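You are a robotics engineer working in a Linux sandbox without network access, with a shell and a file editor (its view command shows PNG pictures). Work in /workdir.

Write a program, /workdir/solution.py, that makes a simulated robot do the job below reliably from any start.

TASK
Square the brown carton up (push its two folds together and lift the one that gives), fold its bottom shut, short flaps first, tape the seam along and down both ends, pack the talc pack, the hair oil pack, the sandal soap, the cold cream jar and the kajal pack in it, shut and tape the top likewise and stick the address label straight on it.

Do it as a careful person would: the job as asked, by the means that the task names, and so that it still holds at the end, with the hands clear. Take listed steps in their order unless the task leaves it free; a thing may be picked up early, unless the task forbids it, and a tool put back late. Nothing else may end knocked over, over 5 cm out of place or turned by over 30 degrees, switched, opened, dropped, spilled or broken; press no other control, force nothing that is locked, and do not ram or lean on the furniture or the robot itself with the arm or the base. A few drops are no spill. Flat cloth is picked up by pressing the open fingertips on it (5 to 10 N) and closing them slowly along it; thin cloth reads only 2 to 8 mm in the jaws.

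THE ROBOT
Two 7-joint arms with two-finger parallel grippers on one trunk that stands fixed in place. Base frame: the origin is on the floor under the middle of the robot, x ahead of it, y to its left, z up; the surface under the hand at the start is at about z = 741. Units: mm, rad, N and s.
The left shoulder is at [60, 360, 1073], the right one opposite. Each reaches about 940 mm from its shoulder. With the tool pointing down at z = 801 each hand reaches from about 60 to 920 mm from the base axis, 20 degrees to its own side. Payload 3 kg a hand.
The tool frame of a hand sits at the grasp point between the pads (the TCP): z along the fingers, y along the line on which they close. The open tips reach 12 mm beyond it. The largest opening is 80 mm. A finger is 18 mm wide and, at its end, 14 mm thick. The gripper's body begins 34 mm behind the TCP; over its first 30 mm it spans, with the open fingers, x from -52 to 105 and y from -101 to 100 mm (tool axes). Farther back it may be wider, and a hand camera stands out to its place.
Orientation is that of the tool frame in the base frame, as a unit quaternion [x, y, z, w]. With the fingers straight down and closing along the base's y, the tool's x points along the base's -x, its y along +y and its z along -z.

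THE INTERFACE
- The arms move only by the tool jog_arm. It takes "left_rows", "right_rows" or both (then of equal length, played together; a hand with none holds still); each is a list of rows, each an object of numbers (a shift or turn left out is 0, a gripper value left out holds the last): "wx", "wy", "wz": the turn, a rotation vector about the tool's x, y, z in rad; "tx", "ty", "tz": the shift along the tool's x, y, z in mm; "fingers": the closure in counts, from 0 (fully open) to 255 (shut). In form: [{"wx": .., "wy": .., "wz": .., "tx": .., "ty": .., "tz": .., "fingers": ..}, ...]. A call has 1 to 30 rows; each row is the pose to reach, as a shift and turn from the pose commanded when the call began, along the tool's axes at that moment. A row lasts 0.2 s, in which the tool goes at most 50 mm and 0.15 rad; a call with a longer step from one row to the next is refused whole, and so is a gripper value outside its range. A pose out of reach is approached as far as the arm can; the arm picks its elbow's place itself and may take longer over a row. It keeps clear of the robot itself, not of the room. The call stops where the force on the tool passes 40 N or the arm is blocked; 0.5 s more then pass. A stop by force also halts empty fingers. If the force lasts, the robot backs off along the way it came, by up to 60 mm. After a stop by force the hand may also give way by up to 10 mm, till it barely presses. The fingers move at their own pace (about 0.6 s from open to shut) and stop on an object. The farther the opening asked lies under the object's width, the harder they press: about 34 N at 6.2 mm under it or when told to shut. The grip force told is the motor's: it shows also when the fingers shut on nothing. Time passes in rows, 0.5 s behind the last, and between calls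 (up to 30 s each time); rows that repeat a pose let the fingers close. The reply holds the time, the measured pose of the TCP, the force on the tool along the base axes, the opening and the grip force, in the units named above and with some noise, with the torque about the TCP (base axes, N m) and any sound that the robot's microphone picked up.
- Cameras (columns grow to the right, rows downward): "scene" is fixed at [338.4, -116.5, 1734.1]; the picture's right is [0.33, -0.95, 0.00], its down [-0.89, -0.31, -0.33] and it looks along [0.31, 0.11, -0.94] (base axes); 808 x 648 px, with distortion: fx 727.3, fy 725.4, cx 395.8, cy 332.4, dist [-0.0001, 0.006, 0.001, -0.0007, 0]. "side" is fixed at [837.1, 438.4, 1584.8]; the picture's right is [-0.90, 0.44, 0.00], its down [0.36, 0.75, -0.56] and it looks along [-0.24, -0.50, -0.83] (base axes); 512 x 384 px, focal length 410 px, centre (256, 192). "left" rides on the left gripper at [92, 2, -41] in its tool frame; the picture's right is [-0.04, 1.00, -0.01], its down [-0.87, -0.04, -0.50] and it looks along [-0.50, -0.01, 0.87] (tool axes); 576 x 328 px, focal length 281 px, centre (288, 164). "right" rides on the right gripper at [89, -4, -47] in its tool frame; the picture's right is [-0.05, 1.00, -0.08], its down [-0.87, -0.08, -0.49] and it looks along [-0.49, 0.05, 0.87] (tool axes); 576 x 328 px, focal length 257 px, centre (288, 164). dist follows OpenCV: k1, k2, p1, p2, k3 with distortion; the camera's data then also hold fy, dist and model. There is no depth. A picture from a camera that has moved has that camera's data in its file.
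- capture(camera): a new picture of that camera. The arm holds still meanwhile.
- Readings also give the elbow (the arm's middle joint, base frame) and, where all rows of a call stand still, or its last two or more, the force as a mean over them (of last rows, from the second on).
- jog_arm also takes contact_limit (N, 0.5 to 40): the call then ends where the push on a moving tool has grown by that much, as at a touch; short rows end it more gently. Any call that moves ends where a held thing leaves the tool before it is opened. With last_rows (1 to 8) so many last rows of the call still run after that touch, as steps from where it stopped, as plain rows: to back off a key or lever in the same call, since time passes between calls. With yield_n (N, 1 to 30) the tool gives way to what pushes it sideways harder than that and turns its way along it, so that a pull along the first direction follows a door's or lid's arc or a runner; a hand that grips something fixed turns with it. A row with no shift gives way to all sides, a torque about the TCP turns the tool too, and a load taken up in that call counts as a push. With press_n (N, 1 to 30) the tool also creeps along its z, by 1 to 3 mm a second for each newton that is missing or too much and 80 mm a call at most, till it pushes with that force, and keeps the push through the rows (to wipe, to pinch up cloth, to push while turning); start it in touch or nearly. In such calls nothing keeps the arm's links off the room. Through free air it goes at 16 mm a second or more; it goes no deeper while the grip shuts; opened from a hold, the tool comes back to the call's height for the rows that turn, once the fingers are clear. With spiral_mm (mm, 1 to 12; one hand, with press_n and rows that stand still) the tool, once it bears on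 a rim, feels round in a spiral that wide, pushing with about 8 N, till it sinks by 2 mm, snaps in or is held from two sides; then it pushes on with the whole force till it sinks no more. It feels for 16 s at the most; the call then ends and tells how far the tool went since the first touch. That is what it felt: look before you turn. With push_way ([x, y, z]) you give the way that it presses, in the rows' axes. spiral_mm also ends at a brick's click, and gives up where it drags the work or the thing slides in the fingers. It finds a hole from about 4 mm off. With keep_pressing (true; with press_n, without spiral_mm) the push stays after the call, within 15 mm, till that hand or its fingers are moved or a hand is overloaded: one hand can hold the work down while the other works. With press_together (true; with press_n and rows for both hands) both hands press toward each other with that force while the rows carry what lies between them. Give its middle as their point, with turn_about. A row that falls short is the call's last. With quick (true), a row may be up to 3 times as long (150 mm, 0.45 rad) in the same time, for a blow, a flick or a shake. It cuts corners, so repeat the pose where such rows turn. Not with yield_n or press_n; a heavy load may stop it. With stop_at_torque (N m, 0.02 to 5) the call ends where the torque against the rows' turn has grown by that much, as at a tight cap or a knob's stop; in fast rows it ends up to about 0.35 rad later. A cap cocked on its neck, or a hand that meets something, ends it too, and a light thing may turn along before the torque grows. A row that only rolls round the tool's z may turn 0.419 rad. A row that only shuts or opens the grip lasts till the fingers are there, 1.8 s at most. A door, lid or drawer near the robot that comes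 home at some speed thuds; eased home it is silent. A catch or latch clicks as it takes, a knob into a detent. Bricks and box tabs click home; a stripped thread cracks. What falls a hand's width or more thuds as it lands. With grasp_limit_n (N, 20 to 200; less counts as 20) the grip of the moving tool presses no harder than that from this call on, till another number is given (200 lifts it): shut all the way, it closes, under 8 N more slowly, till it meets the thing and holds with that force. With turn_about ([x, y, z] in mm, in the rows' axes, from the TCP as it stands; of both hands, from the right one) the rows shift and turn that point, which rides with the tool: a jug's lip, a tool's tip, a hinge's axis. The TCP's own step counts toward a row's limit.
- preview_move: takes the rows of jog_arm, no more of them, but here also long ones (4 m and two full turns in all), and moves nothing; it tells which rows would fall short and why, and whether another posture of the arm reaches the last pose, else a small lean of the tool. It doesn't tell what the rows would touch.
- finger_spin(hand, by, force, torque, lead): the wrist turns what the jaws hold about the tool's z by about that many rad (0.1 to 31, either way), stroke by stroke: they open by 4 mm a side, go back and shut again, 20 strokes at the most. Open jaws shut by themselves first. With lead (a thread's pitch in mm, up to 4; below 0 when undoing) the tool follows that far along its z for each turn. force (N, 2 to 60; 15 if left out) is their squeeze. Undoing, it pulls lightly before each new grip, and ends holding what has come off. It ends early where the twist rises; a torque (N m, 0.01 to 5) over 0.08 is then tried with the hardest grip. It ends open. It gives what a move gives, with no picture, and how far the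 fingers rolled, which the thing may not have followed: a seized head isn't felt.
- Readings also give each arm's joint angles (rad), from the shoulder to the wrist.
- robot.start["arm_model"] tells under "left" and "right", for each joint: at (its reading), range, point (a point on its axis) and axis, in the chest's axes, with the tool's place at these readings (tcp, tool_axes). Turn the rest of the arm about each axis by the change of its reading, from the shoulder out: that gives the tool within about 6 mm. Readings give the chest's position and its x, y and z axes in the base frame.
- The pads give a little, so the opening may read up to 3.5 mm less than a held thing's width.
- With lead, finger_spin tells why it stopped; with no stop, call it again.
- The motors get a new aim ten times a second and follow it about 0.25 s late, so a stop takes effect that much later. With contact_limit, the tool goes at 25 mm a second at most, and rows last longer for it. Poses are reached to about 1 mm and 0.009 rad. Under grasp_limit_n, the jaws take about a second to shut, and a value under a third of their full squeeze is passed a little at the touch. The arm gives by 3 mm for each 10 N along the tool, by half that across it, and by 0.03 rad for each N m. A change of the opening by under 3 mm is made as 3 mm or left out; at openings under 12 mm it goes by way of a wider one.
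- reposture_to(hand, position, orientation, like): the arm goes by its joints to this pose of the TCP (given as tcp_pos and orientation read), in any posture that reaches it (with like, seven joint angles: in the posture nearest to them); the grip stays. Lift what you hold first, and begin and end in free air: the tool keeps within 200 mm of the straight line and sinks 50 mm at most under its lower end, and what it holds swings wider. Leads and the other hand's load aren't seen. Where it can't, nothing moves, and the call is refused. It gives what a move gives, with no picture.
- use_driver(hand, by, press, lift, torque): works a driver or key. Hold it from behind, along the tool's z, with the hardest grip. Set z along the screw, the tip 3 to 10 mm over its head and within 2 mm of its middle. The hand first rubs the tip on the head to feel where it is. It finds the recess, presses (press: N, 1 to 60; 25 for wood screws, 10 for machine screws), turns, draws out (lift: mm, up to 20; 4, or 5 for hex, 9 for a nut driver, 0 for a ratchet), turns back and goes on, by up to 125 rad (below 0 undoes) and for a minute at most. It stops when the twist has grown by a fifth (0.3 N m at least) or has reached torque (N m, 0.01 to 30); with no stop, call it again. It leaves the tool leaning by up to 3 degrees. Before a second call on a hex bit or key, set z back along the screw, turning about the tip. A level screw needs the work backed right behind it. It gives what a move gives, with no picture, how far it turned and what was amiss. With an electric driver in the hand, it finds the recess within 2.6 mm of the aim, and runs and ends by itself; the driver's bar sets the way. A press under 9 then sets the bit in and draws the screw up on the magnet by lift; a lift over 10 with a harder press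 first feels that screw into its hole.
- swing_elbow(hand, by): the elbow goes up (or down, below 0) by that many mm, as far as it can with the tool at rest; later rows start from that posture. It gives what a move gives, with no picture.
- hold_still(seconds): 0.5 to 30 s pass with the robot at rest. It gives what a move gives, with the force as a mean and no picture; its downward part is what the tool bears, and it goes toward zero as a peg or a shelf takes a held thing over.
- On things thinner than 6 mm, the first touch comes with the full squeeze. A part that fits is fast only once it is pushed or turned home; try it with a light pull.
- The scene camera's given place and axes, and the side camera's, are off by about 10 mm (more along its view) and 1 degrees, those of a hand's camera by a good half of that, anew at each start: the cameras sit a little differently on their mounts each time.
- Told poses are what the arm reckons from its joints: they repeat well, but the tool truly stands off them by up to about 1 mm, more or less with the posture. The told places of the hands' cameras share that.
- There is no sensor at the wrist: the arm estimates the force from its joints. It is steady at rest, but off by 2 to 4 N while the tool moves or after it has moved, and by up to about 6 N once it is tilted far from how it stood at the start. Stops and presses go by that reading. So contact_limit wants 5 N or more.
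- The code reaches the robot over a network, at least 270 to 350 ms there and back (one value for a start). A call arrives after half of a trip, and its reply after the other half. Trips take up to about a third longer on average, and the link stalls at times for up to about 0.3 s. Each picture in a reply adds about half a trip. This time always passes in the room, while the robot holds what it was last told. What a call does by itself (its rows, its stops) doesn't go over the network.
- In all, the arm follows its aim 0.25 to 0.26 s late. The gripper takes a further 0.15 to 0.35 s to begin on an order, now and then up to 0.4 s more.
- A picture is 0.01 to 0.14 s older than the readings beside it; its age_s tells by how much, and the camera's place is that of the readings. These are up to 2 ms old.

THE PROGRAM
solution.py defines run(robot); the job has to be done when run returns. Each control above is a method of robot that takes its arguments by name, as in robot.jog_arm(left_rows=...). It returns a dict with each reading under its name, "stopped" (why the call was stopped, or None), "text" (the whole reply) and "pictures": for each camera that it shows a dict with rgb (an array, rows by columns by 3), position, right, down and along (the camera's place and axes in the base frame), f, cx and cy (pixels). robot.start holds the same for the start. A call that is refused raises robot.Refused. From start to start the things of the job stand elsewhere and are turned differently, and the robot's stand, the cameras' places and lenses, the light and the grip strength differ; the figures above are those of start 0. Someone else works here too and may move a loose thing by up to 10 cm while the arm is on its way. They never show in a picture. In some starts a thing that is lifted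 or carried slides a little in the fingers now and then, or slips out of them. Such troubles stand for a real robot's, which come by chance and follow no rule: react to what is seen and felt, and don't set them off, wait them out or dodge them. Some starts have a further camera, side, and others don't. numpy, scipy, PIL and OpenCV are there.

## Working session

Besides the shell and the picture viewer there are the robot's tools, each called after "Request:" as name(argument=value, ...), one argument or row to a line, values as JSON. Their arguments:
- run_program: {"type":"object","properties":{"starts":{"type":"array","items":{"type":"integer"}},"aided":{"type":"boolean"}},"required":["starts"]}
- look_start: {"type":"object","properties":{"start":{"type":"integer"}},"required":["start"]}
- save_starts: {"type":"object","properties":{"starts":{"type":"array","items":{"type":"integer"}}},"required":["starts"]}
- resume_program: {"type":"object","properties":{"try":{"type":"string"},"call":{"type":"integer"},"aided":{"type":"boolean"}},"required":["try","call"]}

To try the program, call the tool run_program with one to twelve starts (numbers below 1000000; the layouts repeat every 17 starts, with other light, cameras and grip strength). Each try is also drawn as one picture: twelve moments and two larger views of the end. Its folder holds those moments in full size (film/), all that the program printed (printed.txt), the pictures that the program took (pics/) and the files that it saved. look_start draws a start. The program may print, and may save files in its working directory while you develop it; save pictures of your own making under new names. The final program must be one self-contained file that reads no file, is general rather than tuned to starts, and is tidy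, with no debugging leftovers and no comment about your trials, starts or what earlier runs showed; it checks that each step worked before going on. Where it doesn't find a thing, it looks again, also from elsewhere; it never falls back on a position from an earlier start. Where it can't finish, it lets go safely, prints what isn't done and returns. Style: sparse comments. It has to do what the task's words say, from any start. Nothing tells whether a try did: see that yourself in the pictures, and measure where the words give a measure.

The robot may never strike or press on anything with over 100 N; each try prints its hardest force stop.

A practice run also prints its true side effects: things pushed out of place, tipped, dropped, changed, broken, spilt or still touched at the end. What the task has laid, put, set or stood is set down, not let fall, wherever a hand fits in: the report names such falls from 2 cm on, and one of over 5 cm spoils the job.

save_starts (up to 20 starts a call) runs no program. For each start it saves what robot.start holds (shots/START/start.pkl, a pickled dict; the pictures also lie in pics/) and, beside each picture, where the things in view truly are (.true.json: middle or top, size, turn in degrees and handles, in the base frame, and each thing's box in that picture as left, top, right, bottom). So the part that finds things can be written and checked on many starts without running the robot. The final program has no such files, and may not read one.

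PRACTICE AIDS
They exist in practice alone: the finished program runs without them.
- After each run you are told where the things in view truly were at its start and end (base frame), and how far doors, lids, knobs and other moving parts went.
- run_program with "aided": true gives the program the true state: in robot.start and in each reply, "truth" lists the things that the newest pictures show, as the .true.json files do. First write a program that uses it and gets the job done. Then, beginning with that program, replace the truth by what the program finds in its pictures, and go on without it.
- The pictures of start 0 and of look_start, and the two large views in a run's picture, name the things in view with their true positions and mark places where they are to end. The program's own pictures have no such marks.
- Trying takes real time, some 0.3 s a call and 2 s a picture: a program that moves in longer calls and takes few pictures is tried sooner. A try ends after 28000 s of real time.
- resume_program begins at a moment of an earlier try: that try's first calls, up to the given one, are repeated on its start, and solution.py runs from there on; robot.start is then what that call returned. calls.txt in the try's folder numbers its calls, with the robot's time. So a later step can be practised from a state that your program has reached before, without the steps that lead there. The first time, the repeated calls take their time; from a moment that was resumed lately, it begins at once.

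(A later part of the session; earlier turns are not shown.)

View /workdir/v/b.png

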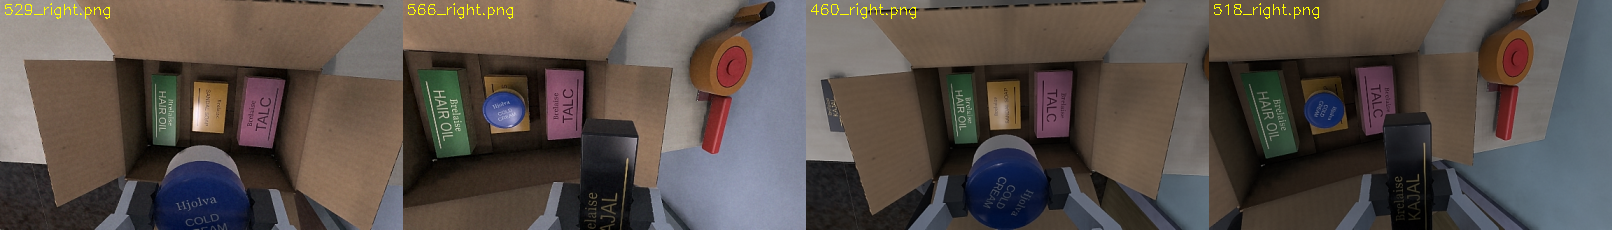

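```bash
cd /workdir && wc -l src/*.py && cat build.sh
```

```text
  102 src/a_base.py
   88 src/a_kin.py
  180 src/b_arms.py
  213 src/c_cam.py
   52 src/d_shapes.py
  287 src/e_carton.py
  192 src/f_tape.py
  247 src/g_goods.py
  278 src/h_eyes.py
  230 src/i_job.py
 1869 total
#!/bin/bash
cat /workdir/src/*.py | grep -v '# DEBUG$' > /workdir/final.py && python3 -m py_compile /workdir/final.py && cp /workdir/final.py /workdir/solution.py && wc -l /workdir/solution.py
```

```bash
cd /workdir && cat src/g_goods.py
```

```text
# ---------------------------------------------------------------- the goods

BEDS = {TALC: ((8, -36, 58), -20), OIL: ((8, 33, 62), 18), SOAP: ((8, 5, 47), 0), JAR: ((10, 6, 66), 2), KAJAL: ((8, -53, 74), -22)}
PACKING = [(22, 0)]
SHIFTING = [(0, 0), (16, 0), (32, 0), (44, 0), (0, 13), (0, -13), (24, 13), (24, -13)]
FARTHEST = 880.0


def hold_on(size, yaw, lean, roll=0):
    """The tool in a thing's frame, closing across it and leaning back from the camera's side."""
    height = max(size[2] - 2 - 6 * bool(roll), 17.0 + (size[1] / 2 + 22) * abs(sin(roll)))
    ahead = max(lean - 22, 0) / 2 * (size[0] > 1.2 * size[1])
    return flat_pose(0, 0, 0, yaw) @ pose((ahead, 0, height), rot(EX, roll) @ rot(EY, -lean) @ aim(-EZ, EX))


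class Planner:
    """Finds how a hand gets at a good among the other loose and the fixed things."""

    def __init__(self, arms, on_table, loose, fixed):
        self.arms, self.on_table, self.loose, self.fixed = arms, on_table, loose, fixed
        self.later = self

    def foresee(self, carton):
        """Plans with the carton as it will stand, and returns room round the goods that it would shut off."""
        self.later, room = Planner(self.arms, self.on_table, self.loose, {**self.fixed, "carton": carton}), []
        for name, thing in self.loose.items():
            alone = Planner(self.arms, self.on_table, {name: thing}, self.later.fixed)
            beyond = np.linalg.norm((thing.T[:3, 3] - self.arms.chain["left"].shoulder)[:2]) > 872 and thing.T[1, 3] < 70
            if beyond and not alone.holds(name, thing.T, HANDS, SHIFTING, 9):
                room.append(Block(pose(thing.T[:3, 3] - 80 * EY), (120, 200, 100)))
        return room

    def others(self, name):
        return [b for n, b in self.loose.items() if n != name] + sum(self.fixed.values(), [])

    def holds(self, name, T, hands, slants, slack=0.0):
        """The hands and holds that reach the thing within slack of T and keep clear of all else, the easiest first."""
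        size, others, found = self.loose[name].size, [b.grown(slack) for b in self.others(name)], []
        for hand, (lean, roll), yaw in product(hands, slants, range(0, 360, 20 if name == JAR else 180)):
            chain, tool = self.arms.chain[hand], T @ hold_on(size, yaw, lean, roll)
            if chain.span(tool) < 702 - 1.5 * slack:
                room = clearance(outline(chain, tool, size[1] + 16), others)
                if room >= 3:
                    cost = max(chain.span(tool), 620) / 10 + lean / 10 + abs(roll) / 3 - min(room, 15)
                    found.append((cost, hand, (yaw, lean, roll)))
        return [f[1:] for f in sorted(found)]

    def best_hold(self, name, T, hands, slants, slack=0.0):
        holds = ((hand, hold_on(self.loose[name].size, *how)) for hand, how in self.holds(name, T, hands, slants, slack))
        return next((hold for hand, hold in holds if self.arms.reaches(hand, [T @ hold], 0.05 + slack / 60)), None)

    def packing_hold(self, name, T, slack=0.0):
        return self.best_hold(name, T, ["right"], PACKING, slack)

    def spots(self, name, barred, apart):
        """Free places for the thing, the nearest first."""
        thing, others = self.loose[name], self.others(name)
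        places = sorted(product(range(520, 880, 20), range(-100, 400, 20)), key=lambda p: np.hypot(*(p - thing.T[:2, 3])))
        for (x, y), yaw in product(places, (0,) if name == JAR else (25, 0, 45, -25, -60)):
            spot = Block(flat_pose(x, y, thing.T[2, 3], yaw), thing.size)
            points = spot.footprint()
            if (points[:, 0].max() < FARTHEST and self.on_table(points) and clearance(points, barred) > 12
                    and clearance(points, others) > apart):
                yield spot.T

    def shift(self, name, barred):
        """A hand, its holds and a place; unless it only has to leave the barred room, one that it can be packed from."""
        thing, others = self.loose[name], self.others(name)
        holds = [(hand, hold_on(thing.size, *how), hold_on(thing.size, *how[:2]))
                 for hand, how in self.holds(name, thing.T, HANDS, SHIFTING)[:8]]
        holds = [h for h in holds if self.arms.reaches(h[0], [thing.T @ h[1]])]
        for choosy, apart in product((True, False) if barred else (True,), (30, 12) if holds else ()):
            for spot in self.spots(name, barred, apart):
                if choosy and self.later.packing_hold(name, spot, 5) is None:
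                    continue
                turns = [spot @ flat_pose(0, 0, 0, yaw) for yaw in range(0, 360, 30 if name == JAR else 180)]
                for (hand, hold, down), T in product(holds, sorted(turns, key=lambda T: gap(T, thing.T)[1])):
                    chain = self.arms.chain[hand]
                    if (chain.span(T @ down) < 685 and clearance(outline(chain, T @ down, thing.size[1] + 16), others) > 7
                            and gap(T, thing.T)[1] < 2.6 and self.arms.reaches(hand, [thing.T @ hold, T @ down])):
                        return hand, hold, down, T
        return None

    def touches(self, name):
        """Hands, poses and openings that put one pad's edge on the thing's top; a bare fingertip's edge has no grip."""
        thing, found = self.loose[name], []
        for roll, yaw, side, lean, within in product((14, 21, 28), range(0, 360, 15), (1, -1), (0, 10, -10, 20, -20), (24, 17, 11)):
            opening = min(40.0, (thing.size[2] - 4) / sin(roll) - 18)
            edge = min(thing.size[:2] / 2 / (np.abs(rot(EZ, yaw * (name != JAR))[:2, 0]) + 1e-6))
            hold = (flat_pose(0, 0, thing.size[2], yaw) @ pose((edge - within, 0, 0), rot(EY, roll) @ aim(-EZ, side * EY))
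                    @ pose(R=rot(EY, lean)) @ pose((8 * np.sign(lean), side * opening / 2, -12)))
            for hand, chain in self.arms.chain.items():
                if chain.span(thing.T @ hold) < 704:
                    rest = outline(chain, thing.T @ hold, opening, [side])
                    room = min(clearance(rest, self.others(name) + [thing]), rest[:, 2].min() - thing.T[2, 3])
                    if room > 3:
                        found.append((roll / 4 + lean ** 2 / 40 - within / 2 - min(room, 8), yaw, hand, hold, opening))
        return [f[1:] for f in sorted(found, key=lambda f: f[0])]

    def draw(self, name):
        """A touch, and a place that it draws the thing to and where that can be gripped better than now."""
        thing, others, touches = self.loose[name], self.others(name), self.touches(name)
        least, far = min(clearance(thing.footprint(), others), 9) - 1, max(thing.footprint()[:, 0].max(), FARTHEST)
        for grips in ((["right"], PACKING), (HANDS, SHIFTING[:3]), (HANDS, SHIFTING)):
            if self.best_hold(name, thing.T, *grips) is not None:
                break
            for distance, course in product(range(20, 170, 15), range(0, 360, 15)):
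                way = [shifted(thing.T, d * rot(EZ, course)[:, 0]) for d in np.linspace(0, distance, 6)]
                swept = [Block(T, thing.size).footprint() for T in way]
                if (swept[-1][:, 0].max() > far or clearance(np.vstack(swept), others) < least
                        or not self.on_table(way[-1][None, :3, 3]) or not self.holds(name, way[-1], *grips, 9)):
                    continue
                for yaw, hand, hold, opening in touches:
                    if (abs(wrap(heading(thing.T[:, 0]) + yaw - course)) < 50
                            and all(clearance(outline(self.arms.chain[hand], T @ hold, opening), others) > 3 for T in way)
                            and self.arms.reaches(hand, [way[0] @ hold, way[-1] @ hold])):
                        return hand, hold, opening, way[-1]
        return None


class Goods:
    def __init__(self, arms, eyes):
        self.arms, self.eyes, self.loose = arms, eyes, eyes.goods
        self.plan = Planner(arms, eyes.on_table, eyes.goods, eyes.fixed)

    def hover(self, name, hand, hold, then, opening):
        """Looks at the thing from just before that hold; False if it isn't where it was."""
        arms, was = self.arms, self.loose[name]
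        arms.rest(HANDS[hand == "left"])
        before = was.T @ pose((0, 0, 60)) @ hold @ pose((0, 0, -60))

        def approach():
            arms.bring(hand, [before, was.T @ hold] + then, opening)
            arms.go({hand: before})

        approach()
        if not close(was.T, self.eyes.good(name, hand).T, 8, 0.15):
            return False
        if gap(arms.cmd[hand], before)[0] > 1:
            arms.rest(HANDS[hand == "left"])
            approach()
        return True

    def pick(self, name, hand, hold, then):
        arms = self.arms
        if not self.hover(name, hand, hold, then, self.loose[name].size[1] + 16):
            return False
        thing = self.loose[name]
        arms.go({hand: shifted(thing.T @ hold, 45 * EZ)}, step=25)
        arms.go({hand: thing.T @ hold}, step=5, contact_limit=8)
        arms.take(hand, thing.size[1], 20)
        arms.go({hand: shifted(thing.T @ hold, 12 * EZ)}, step=3)
        return True

    def shift(self, name, hand, hold, down, spot):
        arms = self.arms
        if self.pick(name, hand, hold, [spot @ down]):
            thing = self.loose[name]
            for height in range(12, 220, 14):
                way = [shifted(blend(thing.T, spot, s), height * EZ) for s in np.linspace(0, 1, 16)]
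                swept = [outline(arms.chain[hand], T @ H, thing.size[1]) for T in way for H in (hold, down)]
                if clearance(np.vstack(swept + [Block(T, thing.size).footprint() for T in way]), self.plan.others(name)) > 10:
                    break
            arms.go({hand: [way[0] @ hold, way[-1] @ down]}, step=20, turn=0.09)
            arms.set_down(hand, spot @ down)
            self.loose[name] = Block(spot, thing.size)

    def draw(self, name, hand, hold, opening, spot):
        arms = self.arms
        if self.hover(name, hand, hold, [spot @ hold], opening):
            thing = self.loose[name]
            arms.go({hand: shifted(thing.T @ hold, 30 * EZ)}, step=20)
            if arms.move({hand: shifted(thing.T @ hold, -7 * EZ)}, step=2, contact_limit=5):
                arms.move({hand: shifted(arms.cmd[hand], spot[:3, 3] - thing.T[:3, 3])}, step=5, press_n=6,
                          push_way=(-arms.cmd[hand][2, :3]).tolist())
                print('   drawn to', spot[:2, 3])  # DEBUG
            arms.go({hand: shifted(arms.cmd[hand], 60 * EZ) @ pose((0, 0, -60))}, step=20)
            self.loose[name] = Block(spot, thing.size)
            self.eyes.good(name, hand)

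    def move(self, name, barred):
        plan = self.plan.shift(name, barred)
        if plan:
            self.shift(name, *plan)
        elif not self.plan.holds(name, self.loose[name].T, HANDS, SHIFTING[:1], 9):
            plan = self.plan.draw(name)
            if plan:
                self.draw(name, *plan)
        return bool(plan)

    def ease(self, name, barred):
        """One step toward having the thing where it is wanted: moves it, or else a neighbour."""
        thing = self.loose[name]
        if self.move(name, barred):
            return
        for wide, other in product((230, 400), sorted(set(self.loose) - {name}, key=lambda n: gap(self.loose[n].T, thing.T)[0])):
            around = Block(pose(thing.T[:3, 3] - 50 * EX), (wide + 70, wide, 100))
            if clearance(self.loose[other].footprint(), [around]) < 0 and self.move(other, barred + [around]):
                return
        raise Beyond(f"no hand gets at the {name}")

    def make_room(self, zone, barred):
        for _ in range(20):
            inside = [n for n, b in self.loose.items() if clearance(b.footprint(), zone) < 0]
            if not inside:
                return
            self.ease(max(inside, key=lambda n: bool(self.plan.holds(n, self.loose[n].T, HANDS, SHIFTING))), zone + barred)
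        raise Failed("the goods can't be moved off the place for the carton")

    def pack(self, name, carton, place, roll):
        """Lays the thing across the carton; the hand, which barely fits, rolls to reach toward an end."""
        arms = self.arms
        inside = pose(place, rot(EX, roll) @ rot(EY, -PACKING[0][0]) @ aim(-EZ, EX))
        for _ in range(10):
            if name not in self.loose:
                return
            hold = self.plan.packing_hold(name, self.loose[name].T)
            if hold is None:
                self.ease(name, [])
            elif self.pick(name, "right", hold, []):
                thing = self.loose[name]
                arms.bring("right", [carton.K @ inside], step=22, turn=0.09)
                arms.go({"right": shifted(carton.K @ inside, 170 * EZ)}, step=22)
                held = Block(arms.cmd["right"] @ inv(hold), thing.size).grown(4)
                carton.locate([self.eyes.snap("right")], [corners(held)])
                K, goal = carton.K, carton.K @ inside
                arms.go({"right": shifted(goal, 85 * EZ)}, step=22)
                arms.move({"right": goal}, step=5, contact_limit=12)
                print('   placed', name, round(gap(arms.cmd['right'], goal)[0]), arms.force('right'))  # DEBUG
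                del self.loose[name]
                arms.grip("right", arms.width("right") + 8)
                arms.go({"right": shifted(arms.cmd["right"], 14 * K[:3, :3] @ rot(EX, roll)[:, 2])}, step=4)
                arms.go({"right": shifted(arms.cmd["right"], 170 * EZ)}, step=20)
        raise Failed(f"the {name} can't be picked up")

    def widen(self, K):
        """Opens the fingers between the packs, to make a bed for the next."""
        arms = self.arms
        low = K @ pose((8, 5, 47), rot(EY, -22) @ aim(-EZ, EX))
        arms.bring("right", [low], 0)
        arms.go({"right": shifted(low, 90 * EZ)}, step=25)
        arms.move({"right": low}, step=5, contact_limit=12)
        arms.go({"right": [arms.cmd["right"]] * 12}, opening=np.linspace(15, 68, 12))
        arms.grip("right", 55)
        arms.go({"right": shifted(low, 180 * EZ)}, step=20)
```

```bash
cd /workdir && cat src/i_job.py && cat exp/plansim2.py
```

```text
# ---------------------------------------------------------------- the job

LABEL_PLACE = flat_pose(33, 0, UPRIGHT, -90)


def label_hold(frame, x, z, tilt):
    return frame @ pose((x, 0, z), rot(EY, tilt) @ aim(EX, EY)) @ pose((0, 0, -12))


class Job:
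    def __init__(self, robot):
        self.arms = Arms(robot)
        self.eyes = Eyes(self.arms)
        self.carton, self.gun, self.goods = (part(self.arms, self.eyes) for part in (Carton, Gun, Goods))
        self.label = self.bench = None
        self.attempt, self.amiss = 0, []

    def turned(self, yaw):
        """The carton's place when its seam points at the robot."""
        x, y, z = self.bench[:3, 3]
        return flat_pose(315 + x / 2, y, z, yaw)

    def survey(self):
        eyes = self.eyes
        self.label, self.gun.G, self.carton.K = eyes.survey(30 * self.attempt)
        self.gun.home, self.arms.high = self.gun.G, eyes.table + 315
        y = next((y for y in range(-280, -200, 5) if eyes.on_table([(790, y - 410)], 35)), -200)
        x = next((x for x in range(660, 680, 5) if eyes.on_table([(x, y)], 92)), 680)
        self.bench, self.gun.park = flat_pose(x, y, eyes.table, 8), flat_pose(650, y - 410, eyes.table + HANDLE_Z, 5)

    def park_gun(self):
        self.gun.shift(self.gun.park)

    def fetch_flat(self):
        carton, bench = self.carton, self.bench
        flat = bench @ pose((0, -40, 0))
        room = [Block(bench, (270, 500, 100))] + self.goods.plan.foresee(carton_blocks(bench))
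        self.goods.make_room([Block(blend(carton.K, flat, s), (256, 378, 14)) for s in np.linspace(0.15, 1, 7)], room)
        self.arms.rest("left")
        carton.drag(flat)
        self.goods.make_room(room, [])
        self.arms.rest("left")
        carton.drag(flat)

    def square(self):
        carton = self.carton
        angle = carton.see_lying() if carton.floor else 0
        if angle <= FLAT:
            self.fetch_flat()
        if angle < SQUARED:
            carton.square(self.bench @ pose((0, -120, 0)), angle)
            if carton.see_lying() < SQUARED:
                raise Failed("the carton's walls don't stay up")

    def stand(self):
        if self.attempt:
            self.square()
        self.carton.stand(self.bench)
        self.carton.see()

    def shut(self):
        if self.attempt:
            self.carton.see()
        self.gun.laid = 0
        self.carton.shut()
        self.carton.see()
        if min(self.carton.flaps[::2]) < 30:
            raise Failed("the long flaps don't stay folded")

    def slide(self, goal):
        if self.attempt:
            self.carton.see()
        if not close(self.carton.K, goal, 10, 0.08):
            self.carton.slide(goal)
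            self.carton.see()

    def tape(self):
        carton = self.carton
        if self.attempt:
            self.park_gun()
        if self.gun.laid < STRIP:
            self.slide(shifted(self.turned(52), max(-265 - self.bench[1, 3], 0) * EY))
            self.gun.tape(carton.K @ pose((0, 0, carton.top)))
        carton.flaps = np.full(4, 90.0)
        carton.see(camera=-EZ)
        if min(carton.flaps[::2]) < 65:
            self.gun.laid = 0
            raise Failed("the tape doesn't hold the flaps")

    def turn_over(self):
        self.slide(self.turned(85))
        self.carton.turn_over(self.turned(92))
        self.carton.see()

    def spread_long(self):
        self.carton.spread(short=False)
        self.carton.see(camera=-EZ)
        self.carton.K, self.carton.flaps = self.carton.K @ flat_pose(0, 0, 0, 180), np.roll(self.carton.flaps, 2)

    def haul(self, aside=0):
        goal = self.bench @ pose((0, -aside, 0))
        if self.attempt:
            self.carton.see(camera=-EZ)
        for _ in range(3):
            if close(self.carton.K, goal, 30, 0.22):
                return
            self.arms.rest("left")
            self.carton.haul(goal)
            self.carton.see(camera=-EZ)
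        raise Failed("the open carton doesn't follow the hand")

    def spread_short(self):
        self.carton.spread(short=True)
        self.carton.see(camera=-EZ)

    def pack(self, name):
        self.goods.plan.later = self.goods.plan
        if self.attempt:
            self.carton.see(camera=-EZ)
        elif name == SOAP:
            self.goods.widen(self.carton.K)
        try:
            self.goods.pack(name, self.carton, *BEDS[name])
        except Beyond:
            self.haul(150)
            self.goods.pack(name, self.carton, *BEDS[name])
        except Unseen:
            over = any(np.linalg.norm(place - self.carton.K[:2, 3]) < 260 for place in self.arms.slips)
            if self.arms.taken or not over or not self.eyes.packed(name, self.carton.K):
                raise
            del self.eyes.goods[name]

    def unspread(self):
        self.haul()
        for side, bend in ((1, 47), (-1, 42)):
            self.carton.see(["right"], -EZ)
            self.carton.unspread(side, self.bench, bend)
        self.carton.see()

    def lay_label(self):
        arms, carton = self.arms, self.carton
        self.slide(shifted(self.turned(82), 40 * EY))
        L = self.label = self.eyes.label(self.label)
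        peel = [label_hold(L, x, z, 33) for x, z in ((-80, 4), (-45, 4), (-43, 10), (-41, 22), (-45, 45), (-70, 80), (-90, 130))]
        arms.bring("left", peel, 24)
        arms.go({"left": peel[0]}, step=25)
        arms.go({"left": peel[1]}, step=5)
        arms.grip("left", 0, grasp_limit_n=20)
        arms.go({"left": peel[2:]}, step=6)
        carton.see(["right"])
        arms.rest("right")
        goal = carton.K @ LABEL_PLACE
        lay = [label_hold(goal, *p) for p in ((-15, 110, 35), (-14, 76, 35), (-15, 68, 36), (-22, 56, 42), (-29, 42, 50), (-34, 28, 57),
                                              (-35, 24, 58), (-50, 24, 58), (-75, 24, 58))]
        arms.bring("left", lay, step=25, turn=0.08)
        arms.go({"left": lay[0]}, step=20)
        arms.go({"left": lay[1:7]}, step=3, turn=0.04)
        arms.grip("left", 16)
        arms.go({"left": lay[7:]}, step=4)
        arms.go({"left": shifted(lay[-1], 60 * EZ)}, step=15)
        arms.rest("left")

    def stick_label(self):
        stuck = self.eyes.stuck_label(self.carton.K @ LABEL_PLACE) if self.attempt else None
        if stuck is None:
            self.lay_label()
            stuck = self.eyes.stuck_label(self.carton.K @ LABEL_PLACE)
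        if stuck is None:
            raise Failed("the label isn't seen on the carton")
        if not close(stuck, self.carton.K @ LABEL_PLACE, 30, 0.09):
            self.amiss.append("get the label straight")
        self.label = stuck

    def smooth_label(self):
        arms = self.arms
        presses = [self.label @ pose((x, 0, 12), DOWN) for x in (0, 22, 44, -22, -44)]
        arms.bring("right", presses, 30)
        for press in presses:
            arms.go({"right": shifted(press, 8 * EZ)}, step=25)
            arms.move({"right": shifted(press, -9 * EZ)}, step=3, contact_limit=7)
            arms.go({"right": shifted(press, 8 * EZ)})

    def put_gun_back(self):
        self.arms.rest("left")
        self.gun.shift(self.gun.home)
        self.arms.rest("right")

    def steps(self):
        packing = [(f"pack the {name}", lambda name=name: self.pack(name)) for name in GOODS]
        return [("look over the table", self.survey), ("lay the tape gun aside", self.park_gun),
                ("square the carton up", self.square), ("stand it bottom up", self.stand), ("fold the bottom shut", self.shut),
                ("tape the bottom", self.tape), ("turn the carton over", self.turn_over),
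                ("spread the long flaps", self.spread_long), ("turn the carton round", self.haul),
                ("spread the short flaps", self.spread_short), *packing, ("raise the long flaps", self.unspread),
                ("fold the top shut", self.shut), ("tape the top", self.tape), ("stick the label on", self.stick_label),
                ("press the label down", self.smooth_label), ("put the tape gun back", self.put_gun_back)]

    def recover(self):
        for _ in range(3):
            try:
                return self.arms.let_go()
            except (Failed, self.arms.robot.Refused) as trouble:
                print(f"Letting go: {trouble}.")

    def manage(self, what, step):
        """Tries a step four times, and up to eight where things slip from the hand."""
        self.arms.slips.clear()
        for self.attempt in range(8):
            if self.attempt >= 4 + len(self.arms.slips):
                break
            try:
                step()
                return True
            except (Failed, self.arms.robot.Refused) as trouble:
                print(f"Trying to {what}: {trouble}.")
            self.recover()
        return False

    def run(self):
        steps = self.steps()
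        while steps and self.manage(*steps[0]):
            del steps[0]
        self.amiss += [what for what, _ in steps]
        print("Not done: " + "; ".join(self.amiss) + "." if self.amiss else "The parcel is packed, taped and labelled.")


def run(robot):
    Job(robot).run()
"""The planner on real surveys, with noise in what it sees and does. usage: runs-glob seeds mover?"""
import sys; sys.path.insert(0,'/workdir')
from dev import *
class Sim(Goods):
    def put(s,name,T,mm,dg): r=s.rng; s.loose[name]=Block(T@flat_pose(*r.normal(0,mm,2),0,r.normal(0,dg)*(name!=JAR)),s.loose[name].size)
    def trouble(s,name):
        if name!=s.target: return False
        s.target=None; t=s.loose[name]
        for _ in range(200):
            b=Block(shifted(t.T,s.rng.uniform(50,100)*rot(EZ,s.rng.uniform(0,360))[:,0]),t.size)
            if s.eyes.on_table(b.footprint()) and clearance(b.footprint(),s.plan.others(name))>10 and b.footprint()[:,0].max()<960:
                s.loose[name]=b; s.log.append(f"M:{name.split()[-2]}>{b.T[0,3]:.0f},{b.T[1,3]:.0f}"); return True
    def shift(s,name,hand,hold,down,spot):
        if not s.trouble(name): s.log.append(f"S{hand[0]}:{name.split()[-2]}>{spot[0,3]:.0f},{spot[1,3]:.0f}"); s.put(name,spot,1,1)
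    def draw(s,name,hand,hold,o,spot):
        if not s.trouble(name): s.log.append(f"D{hand[0]}:{name.split()[-2]}>{spot[0,3]:.0f},{spot[1,3]:.0f}"); s.put(name,spot,4,3)
    def pack(s,n,*a):
        for k in range(10):
            if s.plan.packing_hold(n,s.loose[n].T) is None: s.ease(n,[])
            elif not s.trouble(n): s.loose.pop(n); s.log.append('ok'); return
        raise Failed('LOOP '+n)
    def widen(s,K): pass
for run in sorted(glob.glob('/workdir/runs/'+sys.argv[1])):
  for seed in eval(sys.argv[2]):
    t0=time.time(); i=int(run[-3:]); J=Job(Fake(i%17)); offline_job(J,run); E=J.eyes; C=J.carton
    P=J.goods=Sim(J.arms,E); P.log=[]; P.rng=rng=np.random.default_rng([i,seed]); P.target=GOODS[(i+seed)%5] if seed>=10 else None
    for n in GOODS: P.put(n,E.goods[n].T,1,.7)
    J.arms.rest=lambda h:None
    def drag(G):
        if not close(C.K,G,14,.08): C.K=G@flat_pose(*rng.uniform(-8,8,2),0,rng.uniform(-3,3)); E.fixed['carton']=[Block(C.K,(252,374,14))]
        P.log.append('|')
    def haul(aside=0): C.K=J.bench@flat_pose(rng.normal(0,6),rng.normal(-aside,6),0,rng.normal(0,4)); E.fixed['carton']=carton_blocks(C.K); P.log+=['HAUL']*bool(aside)
    C.drag=drag; J.haul=haul
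    try:
        J.fetch_flat(); haul()
        for n in GOODS: J.pack(n)
    except Failed as e: P.log.append('FAIL '+str(e))
    moves=sum(l[0] in 'SD' for l in P.log)
    if len(sys.argv)>3 or moves>9 or P.log[-1]!='ok': print(i,i%17,seed,*P.log,f'{time.time()-t0:.0f}s',*[f"{b.T[:2,3].round()}{heading(b.T[:,0]):.0f}" for b in list(P.loose.values())[:1]],flush=True)
    else: print(i,moves,f'{time.time()-t0:.0f}s',end='; ',flush=True)
```

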